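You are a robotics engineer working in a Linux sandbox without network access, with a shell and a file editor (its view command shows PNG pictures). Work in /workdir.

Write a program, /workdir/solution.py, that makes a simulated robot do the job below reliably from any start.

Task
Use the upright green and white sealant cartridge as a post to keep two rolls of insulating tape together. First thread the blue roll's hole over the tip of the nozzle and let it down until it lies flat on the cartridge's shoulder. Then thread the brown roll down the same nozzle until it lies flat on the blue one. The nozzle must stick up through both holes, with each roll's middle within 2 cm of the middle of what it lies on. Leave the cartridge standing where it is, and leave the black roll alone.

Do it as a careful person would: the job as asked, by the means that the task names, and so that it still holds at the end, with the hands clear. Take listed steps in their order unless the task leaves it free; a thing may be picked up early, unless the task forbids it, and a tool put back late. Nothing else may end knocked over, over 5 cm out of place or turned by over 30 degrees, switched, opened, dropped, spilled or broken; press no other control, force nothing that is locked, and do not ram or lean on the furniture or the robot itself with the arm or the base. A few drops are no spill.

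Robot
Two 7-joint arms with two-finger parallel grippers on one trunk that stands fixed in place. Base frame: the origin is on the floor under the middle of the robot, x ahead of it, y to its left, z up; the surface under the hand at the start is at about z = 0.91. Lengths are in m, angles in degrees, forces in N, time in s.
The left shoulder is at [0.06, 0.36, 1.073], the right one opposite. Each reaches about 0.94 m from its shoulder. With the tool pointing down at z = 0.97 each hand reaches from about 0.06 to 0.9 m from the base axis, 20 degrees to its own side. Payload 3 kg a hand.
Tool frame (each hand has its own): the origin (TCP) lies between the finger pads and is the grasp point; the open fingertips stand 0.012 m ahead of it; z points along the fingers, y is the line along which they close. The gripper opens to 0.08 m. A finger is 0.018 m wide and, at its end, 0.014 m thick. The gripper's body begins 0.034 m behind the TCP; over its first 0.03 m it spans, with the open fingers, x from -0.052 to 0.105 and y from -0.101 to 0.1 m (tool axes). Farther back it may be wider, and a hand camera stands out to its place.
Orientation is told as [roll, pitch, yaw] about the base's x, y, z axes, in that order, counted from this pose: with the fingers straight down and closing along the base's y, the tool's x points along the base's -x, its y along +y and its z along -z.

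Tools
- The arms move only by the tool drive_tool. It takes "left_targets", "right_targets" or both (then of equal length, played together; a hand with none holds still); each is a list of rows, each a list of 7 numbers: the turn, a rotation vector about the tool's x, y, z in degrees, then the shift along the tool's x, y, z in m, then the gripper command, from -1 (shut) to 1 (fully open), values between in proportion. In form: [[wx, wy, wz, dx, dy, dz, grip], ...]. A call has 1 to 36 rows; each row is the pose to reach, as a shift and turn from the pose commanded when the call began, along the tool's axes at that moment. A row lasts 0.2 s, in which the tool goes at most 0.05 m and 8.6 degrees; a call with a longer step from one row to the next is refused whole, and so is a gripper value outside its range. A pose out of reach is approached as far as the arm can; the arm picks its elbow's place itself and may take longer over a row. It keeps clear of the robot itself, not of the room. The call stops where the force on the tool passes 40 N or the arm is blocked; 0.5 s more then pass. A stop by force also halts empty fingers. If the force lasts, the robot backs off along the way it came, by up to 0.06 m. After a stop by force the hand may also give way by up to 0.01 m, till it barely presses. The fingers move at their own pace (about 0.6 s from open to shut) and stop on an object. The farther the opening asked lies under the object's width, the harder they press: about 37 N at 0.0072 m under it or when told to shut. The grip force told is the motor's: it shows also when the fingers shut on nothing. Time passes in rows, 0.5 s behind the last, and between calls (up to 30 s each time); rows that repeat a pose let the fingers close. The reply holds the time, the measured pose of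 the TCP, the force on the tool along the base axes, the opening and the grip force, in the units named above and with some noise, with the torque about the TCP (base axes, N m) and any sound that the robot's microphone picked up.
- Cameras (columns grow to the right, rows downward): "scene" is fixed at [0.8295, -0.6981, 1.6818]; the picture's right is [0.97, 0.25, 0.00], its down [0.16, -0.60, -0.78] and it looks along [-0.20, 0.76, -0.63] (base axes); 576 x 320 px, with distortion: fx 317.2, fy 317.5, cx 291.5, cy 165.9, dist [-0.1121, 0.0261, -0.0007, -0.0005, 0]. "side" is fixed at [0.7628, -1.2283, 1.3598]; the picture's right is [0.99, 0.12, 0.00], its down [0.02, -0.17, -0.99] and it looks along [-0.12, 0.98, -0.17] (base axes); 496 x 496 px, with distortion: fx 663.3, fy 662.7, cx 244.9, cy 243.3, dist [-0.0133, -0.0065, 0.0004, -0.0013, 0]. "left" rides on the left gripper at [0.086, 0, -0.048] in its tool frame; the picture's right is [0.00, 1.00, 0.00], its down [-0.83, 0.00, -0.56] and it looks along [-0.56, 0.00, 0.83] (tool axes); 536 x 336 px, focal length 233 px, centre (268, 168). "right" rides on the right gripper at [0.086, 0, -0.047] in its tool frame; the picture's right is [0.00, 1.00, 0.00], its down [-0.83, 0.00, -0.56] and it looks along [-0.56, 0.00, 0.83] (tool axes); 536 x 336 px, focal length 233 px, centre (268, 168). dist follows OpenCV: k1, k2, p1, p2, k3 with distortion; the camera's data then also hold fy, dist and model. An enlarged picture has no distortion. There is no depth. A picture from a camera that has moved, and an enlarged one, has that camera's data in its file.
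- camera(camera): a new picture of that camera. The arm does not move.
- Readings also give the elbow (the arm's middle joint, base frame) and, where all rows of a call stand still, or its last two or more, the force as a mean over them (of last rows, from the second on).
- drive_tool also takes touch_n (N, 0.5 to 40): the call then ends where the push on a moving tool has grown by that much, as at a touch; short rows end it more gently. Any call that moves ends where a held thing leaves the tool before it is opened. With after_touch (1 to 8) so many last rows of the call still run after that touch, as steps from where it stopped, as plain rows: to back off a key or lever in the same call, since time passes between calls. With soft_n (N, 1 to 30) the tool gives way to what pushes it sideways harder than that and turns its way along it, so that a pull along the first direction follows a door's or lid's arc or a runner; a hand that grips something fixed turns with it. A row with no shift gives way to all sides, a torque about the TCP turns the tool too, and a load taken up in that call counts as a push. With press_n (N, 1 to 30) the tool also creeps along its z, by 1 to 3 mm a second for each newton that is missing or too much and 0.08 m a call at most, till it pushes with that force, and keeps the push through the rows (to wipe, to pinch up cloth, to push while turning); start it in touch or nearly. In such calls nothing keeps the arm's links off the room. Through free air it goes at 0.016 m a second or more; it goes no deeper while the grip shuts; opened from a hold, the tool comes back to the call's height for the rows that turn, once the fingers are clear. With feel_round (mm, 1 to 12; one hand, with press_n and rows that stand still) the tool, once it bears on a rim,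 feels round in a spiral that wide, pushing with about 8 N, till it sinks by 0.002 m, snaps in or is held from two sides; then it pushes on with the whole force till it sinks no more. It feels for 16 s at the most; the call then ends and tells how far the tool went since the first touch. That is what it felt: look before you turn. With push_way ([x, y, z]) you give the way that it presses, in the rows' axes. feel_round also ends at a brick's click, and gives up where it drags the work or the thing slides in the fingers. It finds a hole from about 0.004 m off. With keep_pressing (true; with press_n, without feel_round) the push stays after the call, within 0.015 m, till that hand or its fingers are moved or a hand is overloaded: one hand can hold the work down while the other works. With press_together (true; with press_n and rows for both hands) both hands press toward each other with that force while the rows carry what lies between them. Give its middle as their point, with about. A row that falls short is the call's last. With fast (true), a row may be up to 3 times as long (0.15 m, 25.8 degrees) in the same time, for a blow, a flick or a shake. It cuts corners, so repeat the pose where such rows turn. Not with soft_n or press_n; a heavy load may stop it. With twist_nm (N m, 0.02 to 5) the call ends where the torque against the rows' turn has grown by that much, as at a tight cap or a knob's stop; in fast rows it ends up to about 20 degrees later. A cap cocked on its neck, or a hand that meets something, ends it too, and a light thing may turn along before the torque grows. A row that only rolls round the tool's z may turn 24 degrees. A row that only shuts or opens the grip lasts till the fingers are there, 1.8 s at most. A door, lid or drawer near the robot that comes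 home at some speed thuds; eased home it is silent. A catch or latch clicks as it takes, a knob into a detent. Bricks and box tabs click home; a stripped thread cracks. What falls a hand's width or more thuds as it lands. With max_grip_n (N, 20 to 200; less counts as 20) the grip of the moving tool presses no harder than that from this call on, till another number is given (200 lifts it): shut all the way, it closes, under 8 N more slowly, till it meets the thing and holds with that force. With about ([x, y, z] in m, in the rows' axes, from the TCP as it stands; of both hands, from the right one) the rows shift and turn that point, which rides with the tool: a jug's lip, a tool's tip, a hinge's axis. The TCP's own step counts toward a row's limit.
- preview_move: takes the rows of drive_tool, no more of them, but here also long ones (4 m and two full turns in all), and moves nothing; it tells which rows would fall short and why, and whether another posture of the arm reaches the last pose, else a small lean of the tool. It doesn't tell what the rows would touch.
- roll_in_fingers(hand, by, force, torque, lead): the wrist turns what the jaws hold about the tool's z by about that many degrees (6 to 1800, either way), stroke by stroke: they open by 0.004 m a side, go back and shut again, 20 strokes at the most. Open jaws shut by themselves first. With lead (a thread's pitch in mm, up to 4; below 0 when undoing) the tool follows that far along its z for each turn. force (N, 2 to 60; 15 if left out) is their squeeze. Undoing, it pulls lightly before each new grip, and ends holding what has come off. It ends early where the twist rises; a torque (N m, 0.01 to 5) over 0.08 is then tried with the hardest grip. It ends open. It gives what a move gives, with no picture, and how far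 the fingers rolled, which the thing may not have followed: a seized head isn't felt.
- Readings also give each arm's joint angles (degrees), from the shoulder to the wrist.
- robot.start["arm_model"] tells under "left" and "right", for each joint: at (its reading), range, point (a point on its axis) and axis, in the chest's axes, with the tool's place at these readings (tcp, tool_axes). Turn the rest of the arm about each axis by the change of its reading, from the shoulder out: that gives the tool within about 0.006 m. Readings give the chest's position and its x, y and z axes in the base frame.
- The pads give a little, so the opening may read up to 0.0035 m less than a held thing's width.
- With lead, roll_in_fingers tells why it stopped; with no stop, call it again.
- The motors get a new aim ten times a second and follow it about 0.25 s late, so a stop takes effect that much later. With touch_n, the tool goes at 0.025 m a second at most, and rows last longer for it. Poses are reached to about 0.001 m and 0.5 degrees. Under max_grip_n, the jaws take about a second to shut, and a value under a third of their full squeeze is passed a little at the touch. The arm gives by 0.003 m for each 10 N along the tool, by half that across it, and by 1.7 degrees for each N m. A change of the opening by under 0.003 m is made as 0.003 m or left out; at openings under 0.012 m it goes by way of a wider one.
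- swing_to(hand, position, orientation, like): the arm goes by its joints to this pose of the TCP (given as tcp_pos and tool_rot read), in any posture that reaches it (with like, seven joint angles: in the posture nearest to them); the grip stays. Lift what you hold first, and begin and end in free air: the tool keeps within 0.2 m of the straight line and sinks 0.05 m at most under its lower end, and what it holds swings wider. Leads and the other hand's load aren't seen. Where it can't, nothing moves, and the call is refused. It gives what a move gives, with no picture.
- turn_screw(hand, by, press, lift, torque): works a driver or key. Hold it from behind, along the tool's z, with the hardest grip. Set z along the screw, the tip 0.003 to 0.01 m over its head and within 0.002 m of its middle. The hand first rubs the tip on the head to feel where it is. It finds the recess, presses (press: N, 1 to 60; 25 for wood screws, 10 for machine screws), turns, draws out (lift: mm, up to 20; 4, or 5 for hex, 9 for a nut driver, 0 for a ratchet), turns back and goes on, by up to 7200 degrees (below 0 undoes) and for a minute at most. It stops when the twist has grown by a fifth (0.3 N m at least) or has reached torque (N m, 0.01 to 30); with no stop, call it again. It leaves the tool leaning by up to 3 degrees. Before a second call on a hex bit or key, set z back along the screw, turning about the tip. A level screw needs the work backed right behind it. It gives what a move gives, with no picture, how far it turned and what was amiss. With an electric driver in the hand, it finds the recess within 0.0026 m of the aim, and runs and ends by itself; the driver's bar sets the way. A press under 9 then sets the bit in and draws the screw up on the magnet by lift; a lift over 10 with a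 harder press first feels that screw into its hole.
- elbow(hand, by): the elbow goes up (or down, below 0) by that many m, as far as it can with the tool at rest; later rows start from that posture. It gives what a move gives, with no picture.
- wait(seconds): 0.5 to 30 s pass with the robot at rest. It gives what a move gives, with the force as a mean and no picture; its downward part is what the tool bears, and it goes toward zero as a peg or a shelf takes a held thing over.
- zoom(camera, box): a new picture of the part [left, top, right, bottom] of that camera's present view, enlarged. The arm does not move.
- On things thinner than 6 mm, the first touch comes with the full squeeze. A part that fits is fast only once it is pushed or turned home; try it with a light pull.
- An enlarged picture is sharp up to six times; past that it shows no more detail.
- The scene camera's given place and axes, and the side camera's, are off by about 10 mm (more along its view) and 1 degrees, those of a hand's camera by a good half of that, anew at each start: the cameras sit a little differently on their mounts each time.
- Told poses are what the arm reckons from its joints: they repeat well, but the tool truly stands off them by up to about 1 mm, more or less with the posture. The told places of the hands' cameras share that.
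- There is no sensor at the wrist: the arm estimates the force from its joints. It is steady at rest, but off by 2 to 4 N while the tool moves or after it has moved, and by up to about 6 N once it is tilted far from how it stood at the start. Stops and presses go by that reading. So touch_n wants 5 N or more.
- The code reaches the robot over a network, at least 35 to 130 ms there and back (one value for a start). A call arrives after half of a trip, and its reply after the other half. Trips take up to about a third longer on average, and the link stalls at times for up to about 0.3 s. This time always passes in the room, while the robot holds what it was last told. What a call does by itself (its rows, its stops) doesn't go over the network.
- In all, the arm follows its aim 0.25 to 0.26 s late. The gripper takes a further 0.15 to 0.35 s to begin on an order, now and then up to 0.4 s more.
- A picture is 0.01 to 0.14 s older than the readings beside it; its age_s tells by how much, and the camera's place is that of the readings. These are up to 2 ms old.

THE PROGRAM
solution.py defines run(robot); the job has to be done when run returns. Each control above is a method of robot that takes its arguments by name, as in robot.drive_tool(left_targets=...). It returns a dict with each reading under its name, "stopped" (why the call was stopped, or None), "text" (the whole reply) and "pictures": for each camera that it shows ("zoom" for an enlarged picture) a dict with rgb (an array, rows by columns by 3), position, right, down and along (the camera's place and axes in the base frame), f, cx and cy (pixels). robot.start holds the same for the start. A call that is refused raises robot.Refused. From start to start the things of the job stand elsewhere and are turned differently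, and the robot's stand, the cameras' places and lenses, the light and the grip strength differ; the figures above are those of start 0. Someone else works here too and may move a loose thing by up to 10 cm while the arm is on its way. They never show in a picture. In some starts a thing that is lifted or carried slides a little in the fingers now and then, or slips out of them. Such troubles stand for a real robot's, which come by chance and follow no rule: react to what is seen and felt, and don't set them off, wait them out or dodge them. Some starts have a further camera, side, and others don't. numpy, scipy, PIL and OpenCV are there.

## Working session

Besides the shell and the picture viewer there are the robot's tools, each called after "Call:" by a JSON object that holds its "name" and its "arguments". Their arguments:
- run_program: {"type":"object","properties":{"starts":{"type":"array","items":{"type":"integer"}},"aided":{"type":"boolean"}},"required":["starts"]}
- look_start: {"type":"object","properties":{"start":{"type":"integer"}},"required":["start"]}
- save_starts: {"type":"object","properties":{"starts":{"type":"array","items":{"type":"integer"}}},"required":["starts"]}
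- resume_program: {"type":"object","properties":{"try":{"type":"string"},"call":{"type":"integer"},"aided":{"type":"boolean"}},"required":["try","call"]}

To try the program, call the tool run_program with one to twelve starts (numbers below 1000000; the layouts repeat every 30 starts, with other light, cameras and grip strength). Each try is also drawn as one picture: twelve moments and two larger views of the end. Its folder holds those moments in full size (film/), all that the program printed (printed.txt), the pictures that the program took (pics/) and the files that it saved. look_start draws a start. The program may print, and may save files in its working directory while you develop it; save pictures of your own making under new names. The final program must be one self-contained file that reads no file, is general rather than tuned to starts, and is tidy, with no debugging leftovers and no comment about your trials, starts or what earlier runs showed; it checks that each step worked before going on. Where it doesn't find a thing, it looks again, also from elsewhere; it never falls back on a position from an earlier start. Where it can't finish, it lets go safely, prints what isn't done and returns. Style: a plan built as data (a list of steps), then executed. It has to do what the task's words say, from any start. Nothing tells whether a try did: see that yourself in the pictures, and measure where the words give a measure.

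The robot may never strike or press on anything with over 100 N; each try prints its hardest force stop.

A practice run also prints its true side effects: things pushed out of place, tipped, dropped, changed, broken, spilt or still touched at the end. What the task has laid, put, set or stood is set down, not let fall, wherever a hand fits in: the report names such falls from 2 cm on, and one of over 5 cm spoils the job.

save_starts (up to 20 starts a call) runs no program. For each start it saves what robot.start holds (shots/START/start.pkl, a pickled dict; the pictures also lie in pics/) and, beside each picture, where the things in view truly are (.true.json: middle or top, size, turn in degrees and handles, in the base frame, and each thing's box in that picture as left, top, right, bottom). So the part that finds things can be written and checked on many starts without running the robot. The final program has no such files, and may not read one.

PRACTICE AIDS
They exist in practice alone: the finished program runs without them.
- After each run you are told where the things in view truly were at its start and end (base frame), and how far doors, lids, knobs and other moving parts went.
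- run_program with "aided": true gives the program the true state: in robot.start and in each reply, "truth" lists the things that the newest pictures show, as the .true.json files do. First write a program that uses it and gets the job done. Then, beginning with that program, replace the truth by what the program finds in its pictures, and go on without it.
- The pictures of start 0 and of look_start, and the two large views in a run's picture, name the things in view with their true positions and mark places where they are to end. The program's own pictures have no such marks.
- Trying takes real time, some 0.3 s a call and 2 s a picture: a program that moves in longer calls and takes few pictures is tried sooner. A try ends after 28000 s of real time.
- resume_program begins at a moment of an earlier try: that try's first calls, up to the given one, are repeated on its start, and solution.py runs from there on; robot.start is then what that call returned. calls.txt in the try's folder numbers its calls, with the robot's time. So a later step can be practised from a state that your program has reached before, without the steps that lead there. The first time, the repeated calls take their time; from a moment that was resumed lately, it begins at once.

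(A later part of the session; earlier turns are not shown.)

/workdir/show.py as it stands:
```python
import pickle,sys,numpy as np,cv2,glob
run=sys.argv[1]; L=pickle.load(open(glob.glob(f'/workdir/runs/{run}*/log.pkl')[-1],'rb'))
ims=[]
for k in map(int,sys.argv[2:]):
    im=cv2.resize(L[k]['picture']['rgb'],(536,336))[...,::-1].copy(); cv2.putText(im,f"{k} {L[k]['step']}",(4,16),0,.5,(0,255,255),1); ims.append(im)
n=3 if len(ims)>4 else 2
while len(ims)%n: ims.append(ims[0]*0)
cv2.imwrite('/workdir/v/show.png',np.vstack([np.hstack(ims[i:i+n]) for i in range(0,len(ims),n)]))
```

```bash
cd /workdir && sed -n 1,40p runs/016_start3/debug.txt | cut -c1-400; head -40 runs/016_start3/calls.txt | cut -c1-200; python3 show.py 016_start3 6 7 8 9
```

```text
 pic0 scene survey t=0.0
     mount 1.00 [-5.2 -2.9  7.2 -6.7]
 pic1 right survey t=0.0
     mount 1.00 [ 2.1  3.1 -0.7 -1.8]
 pic2 left survey t=0.0
     corner 0.94 [293.2 114.5  -0.1] gaps [119.9 113.3]
     cart 0.72 [-2.4 -1.2]
     corner 0.96 [293.3 114.4  -0.1] gaps [126.5  99.6]
     lying black 1.00 @[ 719.6 -180.8  919.5] 0 brown 0.96 [-0.3 -0.5  0.5] 0/0 blue 1.00 [ 0.  -1.1  0.5] 0/0
     cart 0.76 [ -2.3 -24.6]
PLAN r52 cost 14.4 72>80 post n=9 foot [  9.  -18.2] lean 0 entry [ 57.6   0.  -38.7 116.   61.3  46.3  88.6]
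   cpu choose 5.0
   drift [ 57.6   0.  -38.7 116.   61.3  46.3  88.6] [-27.9  -0.   27.9  -0.    0.1   0.1   0.1]
     mount 0.97 [-6.5 -3.2  7.4 -6.4]
 pic3 right approach t=10.2
     roll blue [ 0.1 -0.3  0.5] 0/0
     cart 0.76 [-0.5 -0.3]
     corner 0.96 [293.6 114.6  -0.1] gaps [125.   99.1]
     lying blue 0.96 [ 0.1 -0.3  0.5] 0/0 black 0.97 [-0.1 -0.3  0.5] 0/0
     mount 1.00 [-6.1 -2.7  7.4 -7.2]
 pic4 right approach t=12.9
     roll blue [-0.2 -0.1  0.5] 0/0
     cart 0.66 [-0.1 -0.5]
     corner 0.98 [293.2 115.   -0.1] gaps [124.1  99.6]
     lying blue 0.99 [-0.2 -0.1  0.5] 0/0
     mount 1.00 [-5.7 -2.6  7.3 -7.9]
 pic5 right approach t=14.9
     roll blue [-0.1  0.   0.5] 0/0
     cart 0.81 [-1.2 -0.1]
     corner 1.00 [293.2 115.   -0.1] gaps [125.3  99.4]
     lying blue 0.94 [-0.1  0.   0.5] 0/0
  grip 0.056 t=19.5 w 67.3 F 20.5 z 925.3 [ 1.3 -2.   0.6] [ 0.9 -2.1 -0.3] gap 22.5
 pic6 right carry t=20.7
     HOLD 0.88 [ 2.5  0.1 -5.7] 52.1 err [-0.1  0.7 -0.1] 0/0
 pic7 right thread t=22.6
     HOLD 0.91 [ 2.5  0.1 -5.9] 52.1 err [0.  0.6 0.1] 0/0
     cart 0.73 [-0.1 -0. ]
     corner 0.86 [295.6 115.2  -0.1] gaps [126.6  99.6]
 pic8 right thread t=26.9
     HOLD 0.82 [ 3.6  0.7 -5.2] 52.2 err [-0.2 -0.1  0.9] 0/0
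1 0.1 s camera
2 0.2 s camera
3 0.5 s camera
4 8.6 s swing_to
5 10.2 s swing_to
6 10.3 s camera
7 12.9 s drive_tool
8 13.0 s camera
9 14.9 s drive_tool
10 15.0 s camera
11 18.1 s drive_tool
12 19.5 s drive_tool
13 20.7 s drive_tool
14 20.8 s camera
15 22.6 s drive_tool
16 22.8 s camera
17 25.6 s drive_tool
18 26.9 s drive_tool
19 27.0 s camera
20 31.8 s drive_tool
21 33.7 s drive_tool
22 35.3 s drive_tool
23 39.5 s drive_tool
24 42.0 s drive_tool
25 45.0 s drive_tool
26 46.4 s drive_tool
27 47.6 s drive_tool
28 50.0 s drive_tool
29 57.3 s swing_to
30 57.4 s camera
31 59.9 s drive_tool
32 60.0 s camera
33 61.6 s drive_tool
34 61.7 s camera
35 64.7 s drive_tool
36 66.3 s drive_tool
37 67.6 s drive_tool
38 67.7 s camera
39 69.7 s drive_tool
40 69.8 s camera
```

View /workdir/v/show.png

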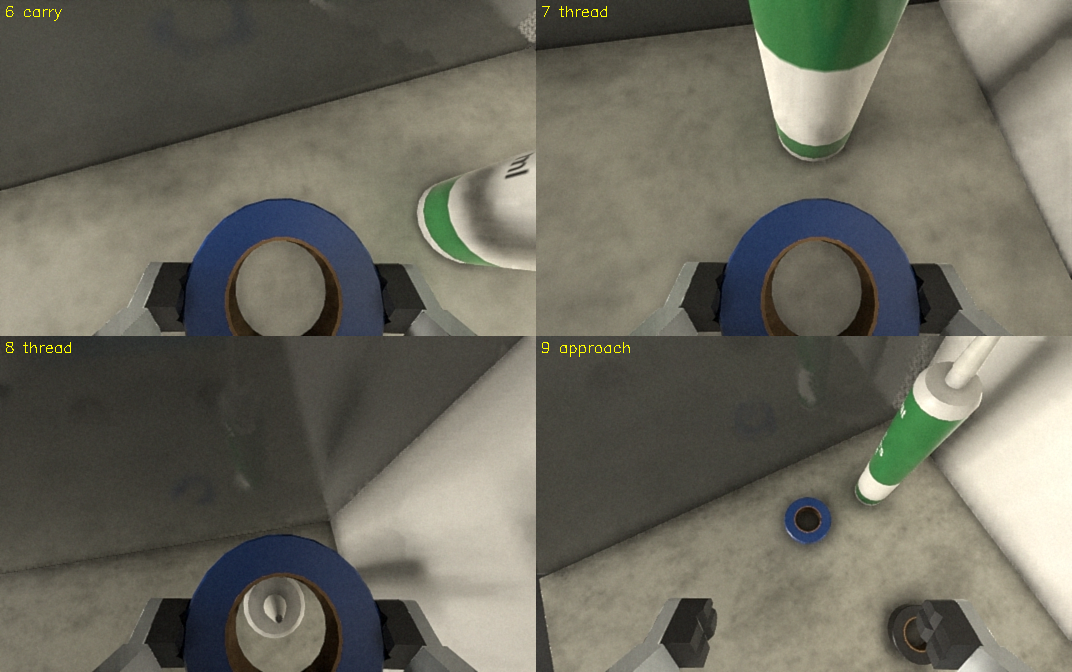

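```bash
cd /workdir && wc -l src/*.py && cat src/p0_head.py src/p1_arm.py
```

```text
   83 src/debug.py
  129 src/p0_head.py
  122 src/p1_arm.py
  396 src/p2_plan.py
  395 src/p3_vision.py
   83 src/p4_rig.py
  350 src/p5_job.py
   56 src/probe.py
 1614 total
"""Threads the blue and then the brown roll of tape onto the nozzle of the sealant cartridge.

A roll is taken across its rim with the hand tilted, so that the nozzle passes in front of the hand's
body and the hand's camera looks down through the roll's hole. Lengths are in m.
"""
from collections import Counter, defaultdict, namedtuple
from operator import attrgetter

import cv2
import numpy as np
from scipy.ndimage import maximum_filter, maximum_filter1d, uniform_filter1d
from scipy.spatial.distance import cdist
from scipy.spatial.transform import Rotation

HANDS = ("right", "left")
UP = np.array([0.0, 0.0, 1.0])
HEADINGS = np.arange(-180, 180, 2.5)

# The furniture: a counter between a tall panel, a back wall and a dish tray.
COUNTER_Z, COUNTER_DEPTH, PANEL_THICKNESS, PANEL_SEAM = 0.91, 0.605, 0.03, 0.001
TRAY_FROM_PANEL, TRAY_FRONT, TRAY_BACK, TRAY_Z = 0.445, 0.02, 0.505, 0.945

# The things: a roll of tape, and the cartridge with the heights at which its print changes colour.
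ROLL_R, RIM_R, CORE_R, HOLE_R, ROLL_H = 0.034, 0.0333, 0.019, 0.0185, 0.019
TUBE_R, NOZZLE_R = 0.024, 0.008
SHOULDER_Z, NOZZLE_FOOT_Z, TIP_Z = COUNTER_Z + np.array([0.2165, 0.23, 0.283])
LABEL_Z = COUNTER_Z + np.array([0.007, 0.027, 0.083, 0.2065])


def unit(vectors):
    return vectors / np.maximum(np.linalg.norm(vectors, axis=-1, keepdims=True), 1e-12)


def dot(a, b):
    return (a * b).sum(-1, keepdims=True)


def turned(rotvec):
    return Rotation.from_rotvec(rotvec).as_matrix()


def circle(count):
    angle = (np.arange(count) + 0.5) * 2 * np.pi / count
    return np.stack([np.cos(angle), np.sin(angle), 0 * angle], -1)


def about_z(degrees):
    return turned(np.multiply.outer(np.radians(degrees), UP))


def tipped(old, new):
    """The least turn that takes one direction to another."""
    axis = np.cross(old, new)
    return turned(unit(axis) * np.arctan2(np.linalg.norm(axis, axis=-1, keepdims=True), dot(old, new)))


def aim(tilt):
    """Tool axes with the fingers tilted from straight down toward x, and the camera on that side."""
    return turned(np.multiply.outer(np.radians(-tilt), [0, 1, 0])) @ np.diag([1.0, -1.0, -1.0])


def apart(a, b):
    """The level distance between points."""
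    return np.linalg.norm(a[..., :2] - b[..., :2], axis=-1)


def half_height(up):
    """How far a roll with this axis reaches above and below its middle."""
    return ROLL_R * np.linalg.norm(up[..., :2], axis=-1) + ROLL_H / 2 * np.abs(up[..., 2])


class Roll(namedtuple("Roll", "middle up")):
    """A roll's middle and the direction of its axis."""

    def tilt(self):
        return np.degrees(np.arccos(min(abs(self.up[2]), 1)))

    def on_post(self):
        return self.middle[2] > LABEL_Z[2]

    def frames(self):
        """The roll's axes for every heading from which a hand may come, over either face."""
        flipped = np.diag([1.0, -1.0, -1.0])
        return tipped(UP, self.up) @ np.concatenate([about_z(HEADINGS), about_z(HEADINGS) @ flipped])


class Corner:
    """The counter's front corner at the tall panel: u runs to the back wall, v into the panel."""

    def __init__(self, x, y, yaw):
        self.pose = np.array([x, y, yaw])
        self.origin = np.array([x, y, 0.0])
        self.axes = turned([0, 0, yaw])

    def local(self, points):
        return (points - self.origin) @ self.axes

    def place(self, u, v, z=COUNTER_Z):
        return self.origin + np.stack(np.broadcast_arrays(u, v, z), -1) @ self.axes.T


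class Scene:
    """What is known of the room: the corner, the cartridge's foot, the loose rolls and the threaded ones."""

    def __init__(self):
        self.corner = None
        self.cartridge = None
        self.rolls = {}
        self.threaded = {}

    def seat(self, wall_gap=0.0):
        """Where the middle of the next roll is to lie: on the cartridge's axis, as far as the walls allow."""
        u, v, _ = self.corner.local(self.cartridge)
        u -= np.clip(u + ROLL_R + wall_gap - COUNTER_DEPTH, 0, 0.005 + wall_gap)
        v -= np.clip(v + ROLL_R + wall_gap, 0, 0.005 + wall_gap)
        return self.corner.place(u, v, SHOULDER_Z + (len(self.threaded) + 0.5) * ROLL_H)

    def move_cartridge(self, xy):
        shift = np.append(xy - self.cartridge[:2], 0)
        self.cartridge = self.cartridge + shift
        self.threaded = {colour: Roll(middle + shift, up) for colour, (middle, up) in self.threaded.items()}

    def room(self, middles, colour):
        """The gap that this roll would have at these middles to the other things, the walls and the tray."""
        u, v, _ = self.corner.local(middles).T
        others = [self.cartridge] + [roll.middle for name, roll in self.rolls.items() if name != colour]
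        return np.min([COUNTER_DEPTH - u, -v, v + TRAY_FROM_PANEL]
                      + [apart(middles, other) - ROLL_R for other in others], 0) - ROLL_R


# ---------------------------------------------------------------------------------------------- the arms

UPPER_ARM, FOREARM, CRANK, WRIST, TOOL = 0.316, 0.384, 0.0825, 0.088, 0.207
RIGHT_SHOULDER = np.array([0.06, -0.36, 1.073])
LINK_STEPS = [(0, 0, 0), (0, 0, -1), (0, UPPER_ARM, 1), (CRANK, 0, 1), (-CRANK, FOREARM, -1), (0, 0, 1),
              (WRIST, 0, 1)]
JOINT_SIGN, JOINT_ZERO = np.array([1, 1, 1, -1, 1, -1, 1]), np.radians([0, 0, 0, 0, 0, 180, 180])
JOINT_LOW, JOINT_HIGH = np.radians([(-164, 164), (-99, 99), (-164, 164), (6, 174), (-164, 164), (-33, 179),
                                    (-209, 119)]).T


def chain(start, end, radius, count):
    return [(*point, radius) for point in np.linspace(start, end, count)]


# Balls (x, y, z, radius) that cover the links, by the index of each link's frame, and the hand.
LINK_BALLS = {
    1: chain((0, 0, -0.075), (0, 0, 0.075), 0.066, 3) + chain((0, -0.08, 0.03), (0, -0.17, 0), 0.066, 3),
    2: chain((0, 0, -0.1), (0.02, 0.01, -0.05), 0.064, 2) + chain((CRANK, 0.02, 0), (CRANK, 0.06, 0), 0.064, 2),
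    3: chain((0, 0, 0.02), (0, 0, 0.06), 0.064, 2) + chain((-0.06, 0.05, 0.01), (-CRANK, 0.1, 0), 0.064, 2),
    4: [(0, 0, -0.225, 0.066), (0, 0.04, -0.18, 0.058)] + chain((0, 0.075, -0.14), (0, 0.09, -0.05), 0.042, 4)
    + chain((0, 0.04, 0), (0, 0.082, 0), 0.06, 2),
    5: [(0, 0, 0.008, 0.06), (0.045, 0.02, 0.005, 0.06)] + chain((WRIST, 0.04, 0), (WRIST, -0.015, 0), 0.058, 3),
}
BODY_BALLS = ([(0, 0, -0.135, 0.05), (0.05, 0, -0.088, 0.016), (0.092, 0, -0.07, 0.021)]
              + chain((0, -0.07, -0.125), (0, 0.07, -0.125), 0.03, 2)
              + chain((0, -0.078, -0.092), (0, 0.078, -0.092), 0.026, 7)
              + chain((0, -0.078, -0.064), (0, 0.078, -0.064), 0.026, 7)
              + chain((0, -0.081, -0.05), (0, 0.081, -0.05), 0.0195, 11))
UNDERSIDE_BALLS = [(-0.041, y, z, 0.0135) for y in (-0.007, 0.007) for z in (-0.056, -0.075)]
FINGER_BALLS = [(0, 0.007, 0.002, 0.0115), (0, 0.011, -0.012, 0.011), (0, 0.016, -0.026, 0.013)]
WIDEST, NARROW = 0.08, 2 * ROLL_R + 0.003
FIRST_FOREARM_BALL, FIRST_HAND_BALL = np.cumsum([len(balls) for balls in LINK_BALLS.values()])[[2, 4]]


class Arm:
    """The kinematics of one arm, for many postures at once. The left arm mirrors the right one."""

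    def __init__(self, hand):
        self.hand = hand
        self.mirror = np.array([1, 1 if hand == "right" else -1, 1])
        self.shoulder = RIGHT_SHOULDER * self.mirror

    def frames(self, joints):
        """Origin and axes of the seven joints and of the tool."""
        angles = np.atleast_2d(joints) * JOINT_SIGN + JOINT_ZERO
        axes, origin = np.tile(np.eye(3), (len(angles), 1, 1)), RIGHT_SHOULDER
        frames = []
        for angle, (across, along, twist) in zip(angles.T[..., None], LINK_STEPS):
            x, y, z = axes.transpose(2, 0, 1)
            if twist:
                y, z = twist * z, -twist * y
            origin = origin + across * x + along * z
            cosine, sine = np.cos(angle), np.sin(angle)
            axes = np.stack([cosine * x + sine * y, cosine * y - sine * x, z], -1)
            frames.append((origin * self.mirror, axes * self.mirror[:, None]))
        origin = origin + TOOL * axes[..., 2]
        return frames + [(origin * self.mirror, axes * self.mirror[:, None] * self.mirror)]

    def tool(self, joints):
        return self.frames(joints)[-1]

    def balls(self, joints, opening=WIDEST):
        """Middles and radii of the balls that cover the arm and the hand."""
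        frames, middles, radii = self.frames(joints), [], []
        fingers = [(x, side * (y + opening / 2), z, r) for x, y, z, r in FINGER_BALLS for side in (-1, 1)]
        for index, balls in [*LINK_BALLS.items(), (7, BODY_BALLS + UNDERSIDE_BALLS + fingers)]:
            balls, (origin, axes) = np.array(balls), frames[index]
            middles.append(origin[:, None] + balls[:, :3] @ axes.transpose(0, 2, 1))
            radii.append(balls[:, 3])
        return np.concatenate(middles, 1), np.concatenate(radii)

    def postures(self, positions, axes, step=4):
        """The postures that reach these tool poses, for steps of the last joint, and the pose of each."""
        positions = np.atleast_2d(positions) * self.mirror
        axes = axes.reshape(-1, 3, 3) * self.mirror[:, None] * self.mirror
        last = np.arange(JOINT_LOW[6], JOINT_HIGH[6], np.radians(step)) + JOINT_ZERO[6]
        pose = np.repeat(np.arange(len(positions)), len(last))
        t7 = np.tile(last, len(positions))[:, None]
        x7, y7, z7 = axes[pose].transpose(2, 0, 1)
        x6, y6, z6 = np.cos(t7) * x7 - np.sin(t7) * y7, -z7, np.sin(t7) * x7 + np.cos(t7) * y7
        span = RIGHT_SHOULDER - (positions[pose] - TOOL * z7 - WRIST * x6)
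        upper, fore = np.hypot(UPPER_ARM, CRANK), np.hypot(FOREARM, CRANK)
        found = []
        with np.errstate(invalid="ignore", divide="ignore"):
            t4 = -(np.arctan(CRANK / UPPER_ARM) + np.arctan(CRANK / FOREARM)
                   + np.arccos((dot(span, span) - upper ** 2 - fore ** 2) / (2 * upper * fore)))
            c4, s4 = np.cos(t4), np.sin(t4)
            across, along = CRANK * (1 - c4) - UPPER_ARM * s4, CRANK * s4 - UPPER_ARM * c4 - FOREARM
            for wrist in (1, -1):
                t6 = (np.arctan2(dot(span, x6), dot(span, y6))
                      + wrist * np.arccos(along / np.hypot(dot(span, x6), dot(span, y6))))
                x5, z5 = np.cos(t6) * x6 - np.sin(t6) * y6, np.sin(t6) * x6 + np.cos(t6) * y6
                t5 = np.arctan2(dot(span, z6) / across, dot(span, x5) / across)
                x4 = np.cos(t5) * x5 + np.sin(t5) * z6
                x3, z3 = c4 * x4 - s4 * z5, s4 * x4 + c4 * z5
                for flip in (1, -1):
                    t1, t2 = np.arctan2(flip * z3[:, 1:2], flip * z3[:, :1]), flip * np.arccos(z3[:, 2:])
                    x2 = np.hstack([np.cos(t1) * np.cos(t2), np.sin(t1) * np.cos(t2), -np.sin(t2)])
                    t3 = np.arctan2(dot(x3, np.hstack([-np.sin(t1), np.cos(t1), 0 * t1])), dot(x3, x2))
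                    joints = (np.hstack([t1, t2, t3, t4, t5, t6, t7]) - JOINT_ZERO) * JOINT_SIGN
                    found.append(JOINT_LOW + (joints - JOINT_LOW) % (2 * np.pi))
            joints = np.concatenate(found)
            valid = (joints < JOINT_HIGH).all(1)
        return joints[valid], np.tile(pose, len(found))[valid]

    def follow(self, joints, position, axes, steps):
        """The postures along a straight move of the tool with the least joint motion, and the miss at its end."""
        joints, path = np.atleast_2d(joints), []
        for left in [*range(steps, 0, -1), 1, 1]:
            *frames, (tcp, tool_axes) = self.frames(joints)
            turn = Rotation.from_matrix(axes @ tool_axes.transpose(0, 2, 1)).as_rotvec()
            error = np.concatenate([position - tcp, turn], 1)
            spin = np.stack([frame[..., 2] for _, frame in frames], 1) * JOINT_SIGN[:, None] * self.mirror[1]
            lever = tcp[:, None] - np.stack([origin for origin, _ in frames], 1)
            jacobian = np.concatenate([np.cross(spin, lever), spin], 2)
            damped = jacobian.transpose(0, 2, 1) @ jacobian + 1e-5 * np.eye(6)
            joints = joints + (jacobian @ np.linalg.solve(damped, error[..., None] / left))[..., 0]
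            path.append(joints)
        return np.stack(path[:steps - 1] + path[-1:], 1), np.linalg.norm(error[:, :3], axis=1)
```

```bash
cd /workdir && cat src/p2_plan.py
```

```text
# ---------------------------------------------------------------------------------------- planning moves

TRANSIT_CLEARANCE, SWING_DRIFT = 0.035, 0.015
CARRY_HEIGHT, RESEAT_LIFT = 0.035, 0.012
THREADING_TILTS, OTHER_TILTS = (42, 47, 52, 56), (-33, -28, -14, 0, 15, 30)
EASY_COST, RELAY_COST = 19, 7
by_cost = attrgetter("cost")


def ahead_of(axes):
    """The level direction in which the fingers point; it fades out as they come to point straight down."""
    level = axes[..., 2] * [1, 1, 0]
    return level / np.maximum(np.linalg.norm(level, axis=-1, keepdims=True), 0.6)


# A place of the hand near a roll's: so far back, up and to the left, and leaning and turned by so many degrees.
Stop = namedtuple("Stop", "back rise lean side turn", defaults=[0.0] * 5)


def offset(axes, back, rise, side):
    ahead = ahead_of(axes)
    return rise[..., None] * UP - back[..., None] * ahead + side[..., None] * np.cross(UP, ahead)


class Hold(namedtuple("Hold", "tilt middle")):
    """A roll in the fingers: the tool's tilt at which it is level, and its middle in tool axes."""

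    @classmethod
    def deepest(cls, tilt):
        """The hold on a lying roll, as deep as the fingertips and the hand's underside allow."""
        sine, cosine = np.sin(np.radians(tilt)), np.cos(np.radians(tilt))
        height = max(0.012 * cosine + 0.009 * abs(sine) + 0.001, 0.052 * sine - 0.047 * cosine + 0.0025)
        return cls(tilt, np.array([0.003 * sine, 0, ROLL_H / 2 - height]) @ aim(tilt))

    def sag(self):
        """How far the roll's middle hangs below the TCP; the less, the more of the pads is on the roll."""
        return -(aim(self.tilt) @ self.middle)[2]

    def roll(self, position, axes):
        return Roll(position + axes @ self.middle, axes @ aim(self.tilt)[2])

    def tool_pose(self, middle, frames, stops):
        """The tool's pose at a stop from the one that has the roll at this middle and frame."""
        back, rise, lean, side, turn = np.transpose(stops)
        axes = about_z(turn) @ frames @ aim(self.tilt + lean)
        return middle + offset(axes, back, rise, side) - axes @ self.middle, axes


class Space(namedtuple("Space", "arm scene other_arm handled reserve opening", defaults=[WIDEST])):
    """The free space of one arm among the furniture, the things, the other arm and the trunk.

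    The roll that is being handled is no obstacle. Plans keep a reserve, which corrections on the way may use up.
    """

    def clearance(self, joints, drift=0.0):
        """The least gap between the arm and anything else for each posture, if the links may drift so far."""
        scene, (middles, radii) = self.scene, self.arm.balls(joints.reshape(-1, 7), self.opening)
        ball = np.arange(len(radii))
        x, y, z = middles.transpose(2, 0, 1)
        u, v, _ = scene.corner.local(middles).transpose(2, 0, 1)

        def outside(*overshoots):
            return np.sqrt(sum(np.maximum(overshoot, 0) ** 2 for overshoot in overshoots))

        def to_post(at, radius, top):
            return outside(np.hypot(x - at[0], y - at[1]) - radius, z - top)

        def to_roll(middle, up):
            return to_post(middle, ROLL_R, middle[2] + half_height(up))

        to_counter = outside(-u, z - COUNTER_Z)
        skimming = (ball >= FIRST_HAND_BALL + len(BODY_BALLS)) & (to_counter > radii - 0.002)
        working = (ball >= len(radii) - 2 * len(FINGER_BALLS)) & bool(self.handled)
        to_mount = outside(np.hypot(x - RIGHT_SHOULDER[0], np.abs(y) + RIGHT_SHOULDER[1]), z - RIGHT_SHOULDER[2])
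        gaps = [outside(-u, -v, v - PANEL_THICKNESS), COUNTER_DEPTH - u, to_counter + 0.02 * skimming,
                outside(-u, v + TRAY_FROM_PANEL, z - TRAY_Z), outside(-u - 0.1, 0.55 - v), z - 0.8,
                np.hypot(x + 0.14, y) - 0.08, np.where(ball >= FIRST_FOREARM_BALL, to_mount - 0.13, 1),
                to_post(scene.cartridge, TUBE_R, SHOULDER_Z), to_post(scene.cartridge, NOZZLE_R / 2, TIP_Z)]
        gaps += [to_roll(*roll) for colour, roll in scene.rolls.items() if colour != self.handled]
        gaps += [np.where(working, 1, to_roll(*roll)) for roll in scene.threaded.values()]
        if self.other_arm is not None:
            others, other_radii = self.other_arm
            gaps.append((cdist(middles.reshape(-1, 3), others[0]) - other_radii - 0.02).min(1).reshape(x.shape))
        return (np.min(gaps, 0) - radii - drift * (ball < FIRST_HAND_BALL)).min(1).reshape(joints.shape[:-1])

    def strain(self, paths):
        """A cost for each path: small gaps, joints near their ends and a stretched elbow; inf if unusable."""
        gap = self.clearance(paths).min(1)
        spare = np.degrees(np.minimum(paths - JOINT_LOW, JOINT_HIGH - paths).min((1, 2)))
        bend = np.degrees(paths[..., 3].min(1))
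        cost = (4 * np.exp(-np.maximum(gap, -0.01) / 0.002) + 8 * np.maximum(1 - gap / 0.02, 0) ** 2
                + np.maximum(1 - gap / 0.06, 0) + 6 * np.maximum((62 - bend) / 27, 0) ** 2
                + 8 * np.exp(-np.maximum(spare, 0) / 4) + 4 * np.maximum(1 - spare / 22, 0) ** 2)
        least_gap, least_spare, least_bend = (0.001, 4, 33) if self.reserve else (-0.002, 0, 30)
        usable = (gap > least_gap) & (spare > least_spare) & (bend > least_bend)
        return np.where(usable, cost, np.inf)

    def swing_strain(self, postures, joints):
        """A cost for swinging from the present joints to each of these postures."""
        return (0.5 * np.linalg.norm(postures - joints, axis=1) + 3 * oddness(postures)
                + 4 * np.maximum(1 - self.clearance(postures, SWING_DRIFT) / TRANSIT_CLEARANCE, 0) ** 2)

    def trace(self, joints, poses):
        """The postures in which straight moves from these through tool poses end, and the cost of each path."""
        path, missed = [joints[:, None]], False
        for position, axes in poses:
            tcp, tool_axes = self.arm.tool(path[-1][:, -1])
            turn = Rotation.from_matrix(axes @ tool_axes.transpose(0, 2, 1)).magnitude()
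            steps = int(max(np.linalg.norm(position - tcp, axis=1).max() / 0.025, turn.max() / 0.12)) + 2
            leg, miss = self.arm.follow(path[-1][:, -1], position, axes, steps)
            path.append(leg)
            missed = missed | (miss > 0.001)
        path = np.concatenate(path, 1)
        travel = np.abs(np.diff(path, axis=1)).max(2).sum(1)
        return path[:, -1], np.where(missed, np.inf, self.strain(path[:, 1:]) + travel)

    def escape(self, joints, wished):
        """The tool's pose after the best straight move into free air, near a wished (back, rise)."""
        position, axes = self.arm.tool(joints)
        moves = np.mgrid[-0.04:0.13:0.04, 0.015:0.2:0.04, -0.08:0.09:0.04].reshape(3, -1).T
        goals = position + offset(axes, *moves.T)
        paths, miss = self.arm.follow(np.tile(joints, (len(moves), 1)), goals, axes, 12)
        gaps, spare = self.clearance(paths), np.minimum(paths - JOINT_LOW, JOINT_HIGH - paths).min((1, 2))
        cost = (np.maximum(min(self.clearance(joints), 0.02) - gaps.min(1), 0) * 1000 + miss * 1000
                + np.maximum(TRANSIT_CLEARANCE - gaps[:, -1], 0) * 200 + np.maximum(0.1 - spare, 0) * 50
                + np.linalg.norm(moves - [*wished, 0], axis=1) * 20)
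        return goals[cost.argmin()], axes[0]

    def route(self, start, goal):
        """Postures whose straight joint-space links lead clear of everything to the goal, or None."""
        ends = np.array([start, goal])
        end_gaps, random = self.clearance(ends, SWING_DRIFT), np.random.default_rng(0)

        def passable(a, b, wanted):
            """The postures from a toward b up to the first that comes too near something."""
            line = np.linspace(a, b, int(np.abs(b - a).max() / 0.035) + 2)
            needed = np.minimum((end_gaps - 0.002 + 0.06 * cdist(line, ends)).min(1), wanted)
            good = (self.clearance(line, SWING_DRIFT) >= needed) & (oddness(line) <= oddness(ends).max() + 0.1)
            return line if good.all() else line[:good.argmin()]

        def linked(a, b, wanted):
            return np.allclose(passable(a, b, wanted)[-1:].sum(0), b)

        def grow(tree, target, wanted):
            nearest = min(tree, key=lambda branch: np.abs(branch[-1] - target).sum())
            line = passable(nearest[-1], target, wanted)
            if len(line) < 2:
                return None
            tree.append(nearest + [line[-1]])
            return tree[-1]

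        for wanted in (TRANSIT_CLEARANCE, TRANSIT_CLEARANCE / 2):
            if linked(start, goal, wanted):
                return [goal]
            trees, routes = ([[start]], [[goal]]), []
            for attempt in range(500):
                target = start + random.random() * (goal - start) + random.normal(0, 0.25 + attempt / 500, 7)
                side = attempt % 2
                one = grow(trees[side], np.clip(target, JOINT_LOW + 0.25, JOINT_HIGH - 0.25), wanted)
                two = one and grow(trees[1 - side], one[-1], wanted)
                if two and np.allclose(one[-1], two[-1]):
                    chain_of_postures = (one + two[-2::-1])[::1 - 2 * side]
                    routes.append(shortened(chain_of_postures, lambda a, b: linked(a, b, wanted)))
                    if len(routes) == 5:
                        break
            if routes:
                return min(routes, key=lambda r: np.linalg.norm(np.diff(r, axis=0), axis=1).sum())[1:]
        return None


def oddness(joints):
    """How far a posture leans back or hangs its elbow out; a swing lands true only where this is small."""
    degrees = np.degrees(joints)
    return np.maximum(-42 - degrees[..., 1], 0) / 10 + np.maximum(np.abs(degrees[..., 2]) - 70, 0) / 15


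def shortened(postures, linked):
    """A route without the postures that can be skipped."""
    kept, index = [postures[0]], 0
    while index < len(postures) - 1:
        index = next((k for k in range(len(postures) - 1, index + 1, -1) if linked(kept[-1], postures[k])),
                     index + 1)
        kept.append(postures[index])
    return kept


# ------------------------------------------------------------------------------- planning a roll's transfer
# A transfer is a chain of straight moves through stops. Up to LIFT they count from where the roll lies,
# from FOOT on from where it is to go. Each choice of stops comes with a cost.

ENTRY, HOVER, NEAR, GRASP, LIFT, FOOT, TOP, OVER_TIP, LAID = *range(8), -1
COUNTER_APPROACHES = [(0, [Stop(0.1, 0.24), Stop(0.04, 0.08), Stop(0.012, 0.028)]),
                      (1, [Stop(0.02, 0.24), Stop(0.01, 0.08), Stop(0, 0.028)]),
                      (2, [Stop(0.04, 0.12), Stop(0.02, 0.07), Stop(0, 0.028)])]
POST_APPROACHES = [(0, [Stop(0.125, 0.09), Stop(0.06, 0.05), Stop(0.015, 0.025)]),
                   (2, [Stop(0.06, 0.1, 10), Stop(0.03, 0.06, 5), Stop(0.015, 0.025)])]
CROOKED_APPROACHES = [(4, [Stop(*np.multiply(share, (back, rise, 0, side, turn))) for share in (1, 0.45)]
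                       + [Stop(0, 0.028)])
                      for back in (-0.04, 0.01, 0.06) for rise in (0.13, 0.22) for side in (-0.08, -0.03, 0.03, 0.08)
                      for turn in (-15, 0, 15)]


def threading_choices(seat):
    """The ways over the nozzle's tip, and the places beside the cartridge from which the roll rises there.

    At the limit of reach the roll passes the tip leaning back, lower and a little short of the axis.
    """
    tip, low = TIP_Z + ROLL_H / 2 - seat[2], COUNTER_Z + ROLL_H / 2 + CARRY_HEIGHT - seat[2]
    tops = [(0, 0.016, 0), (0.003, 0.011, 9), (0.006, 0.006, 17), (0.008, 0.003, 22)]
    return ([(lean / 6, [Stop(0.075, tip + over, lean), Stop(short, tip + over, lean)]) for short, over, lean in tops],
            [(30 * (extra + back - 0.09), [Stop(back, low + extra)])
             for back in (0.09, 0.15) for extra in (0, 0.06, 0.14, 0.24)])


class Paths(namedtuple("Paths", "cost joints frames stops")):
    """Transfers that are traced backward from their end, many at once; joints is the earliest posture so far."""

    @classmethod
    def holding(cls, space, hold, roll, shortfalls=(0,)):
        """The postures in which the hand has this hold on a roll, or stops so far short; finer ones if few."""
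        frames = roll.frames()
        frames = frames[(frames @ aim(hold.tilt))[:, 2, 2] < -0.1]
        stops = np.tile([Stop(short) for short in shortfalls], (len(frames), 1))
        frames = np.repeat(frames, len(shortfalls), 0)
        for step in (4, 1):
            joints, pose = space.arm.postures(*hold.tool_pose(roll.middle, frames, stops), step)
            cost = space.strain(joints[:, None]) + oddness(joints) if len(joints) else np.zeros(0)
            if not 0 < np.isfinite(cost).sum() < 60:
                break
        return cls(cost + 1200 * stops[pose, 0], joints, frames[pose, None], stops[pose, None])

    def some(self, index):
        return Paths(*(column[index] for column in self))

    def best(self, count, grain=0.3):
        """The cheapest usable ones from all headings, without those whose posture is nearly that of a cheaper one."""
        order = np.argsort(self.cost)[:np.isfinite(self.cost).sum()]
        _, first = np.unique(np.round(self.joints[order] / grain), axis=0, return_index=True)
        paths = self.some(order[np.sort(first)])
        sector = np.arctan2(paths.frames[:, 0, 1, 0], paths.frames[:, 0, 0, 0]) // 0.5
        rank = np.cumsum(sector[:, None] == np.unique(sector), 0)[sector[:, None] == np.unique(sector)]
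        return paths.some(np.argsort(paths.cost + 40 * rank / count)[:count])

    def preceded(self, space, hold, middle, choices):
        """Each path with each choice of earlier stops."""
        if not len(self.cost):
            return self
        path, choice = np.divmod(np.arange(len(self.cost) * len(choices)), len(choices))
        paths, (price, stops) = self.some(path), (np.array(column, float)[choice] for column in zip(*choices))
        joints, cost = space.trace(paths.joints, [hold.tool_pose(middle, paths.frames[:, 0], stop)
                                                  for stop in stops.transpose(1, 0, 2)[::-1]])
        return Paths(paths.cost + cost + price, joints, paths.frames, np.concatenate([stops, paths.stops], 1))


class Transfer(namedtuple("Transfer", "cost hand hold entry middles frames stops")):
    """How a hand takes a roll from one middle to another, beginning with a swing to the entry posture."""

    def pose(self, stop):
        site = int(stop >= FOOT)
        return self.hold.tool_pose(self.middles[site], self.frames[site], self.stops[stop])

    def threads(self):
        return Roll(self.middles[1], UP).on_post()

    def starting_at(self, roll):
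        """The same transfer for a roll that lies a little differently."""
        old = self.frames[0][:, 2]
        frame = tipped(old, roll.up * np.copysign(1, roll.up @ old)) @ self.frames[0]
        return self._replace(middles=(roll.middle, self.middles[1]), frames=[frame, self.frames[1]])

    def adjusted(self, space, joints, stop):
        """The transfer at the best nearby headings for its rest, from these joints to this stop and on; or None."""
        turns = np.arange(-12, 13, 3)
        turns = np.array([(pick, lay) for pick in (turns if HOVER <= stop <= NEAR else [0]) for lay in turns])
        trials = self._replace(frames=[frame @ about_z(turn) for frame, turn in zip(self.frames, turns.T)])
        joints, cost = np.tile(joints, (len(turns), 1)), 0.1 * np.abs(turns).sum(1)
        for index in range(stop % len(self.stops), len(self.stops)):
            joints, strain = space._replace(opening=NARROW if index > GRASP else WIDEST).trace(
                joints, [trials.pose(index)])
            cost = cost + strain
        best = cost.argmin()
        return self._replace(frames=[frames[best] for frames in trials.frames]) if np.isfinite(cost[best]) else None


def cheapest(transfers):
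    return min(filter(None, transfers), key=by_cost, default=None)


def carry_cost(scene, start, feet):
    """A cost for carrying a roll straight from a start to each foot: past the cartridge, and over the counter."""
    line = np.linspace(np.broadcast_to(start, feet.shape), feet, 24, axis=1)
    gap, (u, v, _) = apart(line, scene.cartridge).min(1), scene.corner.local(feet).T
    brushes = gap < min(ROLL_R + TUBE_R + 0.015, apart(start, scene.cartridge) - 0.001)
    overhang = np.maximum(0.07 - u, 0) + np.maximum(0.05 - TRAY_FROM_PANEL - v, 0)
    return np.where(brushes & (start[2] < LABEL_Z[2]), np.inf, 3 * apart(start, feet) + 60 * overhang)


class Planner(namedtuple("Planner", "space joints shunned hold")):
    """Plans transfers with one hold for an arm that stands at these joints, away from entries that failed."""

    def least_cost(self, paths):
        return paths.cost.min(initial=np.inf) + 1000 * self.hold.sag()

    def arrivals(self, from_post):
        """The best paths from the foot of the way to the seat on the cartridge."""
        space, seat = self.space._replace(opening=NARROW), self.space.scene.seat()
        paths = Paths.holding(space, self.hold, Roll(seat, UP), (0, 0.003)).best(200, 0.08)
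        for choices in [[(0, [Stop(0, RESEAT_LIFT)])]] if from_post else threading_choices(seat):
            paths = paths.preceded(space, self.hold, seat, choices).best(60)
        return paths

    def entries(self, roll, grasps):
        """The best paths from free air that lead to these grasps."""
        space, hold = self.space, self.hold
        paths = grasps.preceded(space, hold, roll.middle, POST_APPROACHES if roll.on_post() else COUNTER_APPROACHES)
        if not np.isfinite(paths.cost).any():
            paths = grasps.best(15, 0.1).preceded(space, hold, roll.middle, CROOKED_APPROACHES)
        paths = paths.best(120, 0.01)
        if not len(paths.cost):
            return paths
        cost = paths.cost + space.swing_strain(paths.joints, self.joints) + 1000 * hold.sag()
        for entry in self.shunned:
            cost += 3 * np.maximum(1 - np.linalg.norm(paths.joints - entry, axis=1) / 0.6, 0)
        return paths._replace(cost=cost)

    def threading(self, roll, arrivals):
        """The best transfer of a roll that ends in one of these arrivals, or None."""
        space, hold = self.space, self.hold
        grasps = Paths.holding(space, hold, roll).best(400, 0.12) if len(arrivals.cost) else arrivals
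        if not len(grasps.cost):
            return None
        feet = hold.roll(*space.arm.tool(arrivals.joints)).middle
        arrivals = arrivals._replace(cost=arrivals.cost + carry_cost(space.scene, roll.middle, feet))
        promise = arrivals.cost[:, None] + grasps.cost + 2 * cdist(arrivals.joints, grasps.joints)
        promise += 0.25 * promise.argsort(1).argsort(1)
        arrival, grasp = np.unravel_index(np.argsort(promise, None)[:240], promise.shape)
        paths = arrivals.some(arrival)
        paths = paths._replace(frames=np.concatenate([grasps.frames[grasp], paths.frames], 1))
        lift = Stop(0, RESEAT_LIFT if roll.on_post() else CARRY_HEIGHT)
        paths = self.entries(roll, paths.preceded(space, hold, roll.middle, [(0, [Stop(), lift])]).best(40, 0.15))
        return cheapest(Transfer(cost, space.arm.hand, hold, entry, (roll.middle, space.scene.seat()), frames, stops)
                        for cost, entry, frames, stops in zip(*paths))

    def shifting(self, roll, entries, spot):
        """The best transfer of a roll from one of these entries to a spot on the counter, or None."""
        turns = np.arange(-60, 61, 15)
        entry, turn = np.divmod(np.arange(len(entries.cost) * len(turns)), len(turns))
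        cost, joints, frames, stops = entries.some(entry)
        frames = np.stack([frames[:, 0], about_z(turns[turn]) @ tipped(frames[:, 0, :, 2], UP) @ frames[:, 0]])
        onward = np.tile([Stop(0, CARRY_HEIGHT), Stop(0, CARRY_HEIGHT), Stop()], (len(entry), 1, 1))
        stops = np.concatenate([stops, onward], 1).transpose(1, 0, 2)
        trials = Transfer(cost, self.space.arm.hand, self.hold, joints, (roll.middle, spot), frames, stops)
        _, strain = self.space.trace(joints, map(trials.pose, range(HOVER, len(stops))))
        cost = cost + strain / 2 + carry_cost(self.space.scene, roll.middle, spot[None])
        k = cost.argmin()
        best = trials._replace(cost=cost[k], entry=joints[k], frames=frames[:, k], stops=stops[:, k])
        return best if np.isfinite(best.cost) else None


def plan_pass(planners, scene, colour):
    """The best transfer of a roll: onto the nozzle or, where it lies awkwardly, to a better place first."""
    roll = scene.rolls[colour]
    ways = [(planner, planner.arrivals(roll.on_post())) for planner in planners if planner.hold.tilt in THREADING_TILTS]

    def threading(source):
        return cheapest(planner.threading(source, arrivals) for planner, arrivals in ways)

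    best = threading(roll)
    limit = best.cost - RELAY_COST if best else np.inf
    good_enough = max(EASY_COST, min(Planner.least_cost(*way) for way in ways) + RELAY_COST)
    if roll.on_post() or limit <= good_enough:
        return best
    grasps = sorted(((planner, Paths.holding(planner.space, planner.hold, roll)) for planner in planners),
                    key=lambda pair: Planner.least_cost(*pair))
    firsts = [(planner, planner.entries(roll, paths.best(40, 0.1)).best(20, 0.1)) for planner, paths in grasps[:4]]
    spots = scene.corner.place(*np.mgrid[0.07:0.55:0.06, -0.38:-0.05:0.06].reshape(2, -1), COUNTER_Z + ROLL_H / 2)
    shifts = [cheapest(planner.shifting(roll, entries, spot) for planner, entries in firsts if len(entries.cost))
              for spot in spots[(scene.room(spots, colour) > 0.015) & (apart(spots, roll.middle) > 0.04)]]
    for shift in sorted(filter(None, shifts), key=by_cost)[:16]:
        if shift.cost < limit > good_enough:
            onward = threading(Roll(shift.middles[1], UP))
            if onward and onward.cost < limit:
                best, limit = shift, max(shift.cost, onward.cost)
    return best


def plan_lookout(space, point, joints):
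    """The best posture from which the hand's camera looks down on a point, or None."""
    poses = Hold.deepest(45).tool_pose(point, about_z(HEADINGS[::4]), Stop(0.1, 0.22))
    postures, _ = space.arm.postures(*poses, step=8)
    if not len(postures):
        return None
    cost = space.strain(postures[:, None]) + 2 * space.swing_strain(postures, joints)
    return postures[cost.argmin()] if np.isfinite(cost.min()) else None
```

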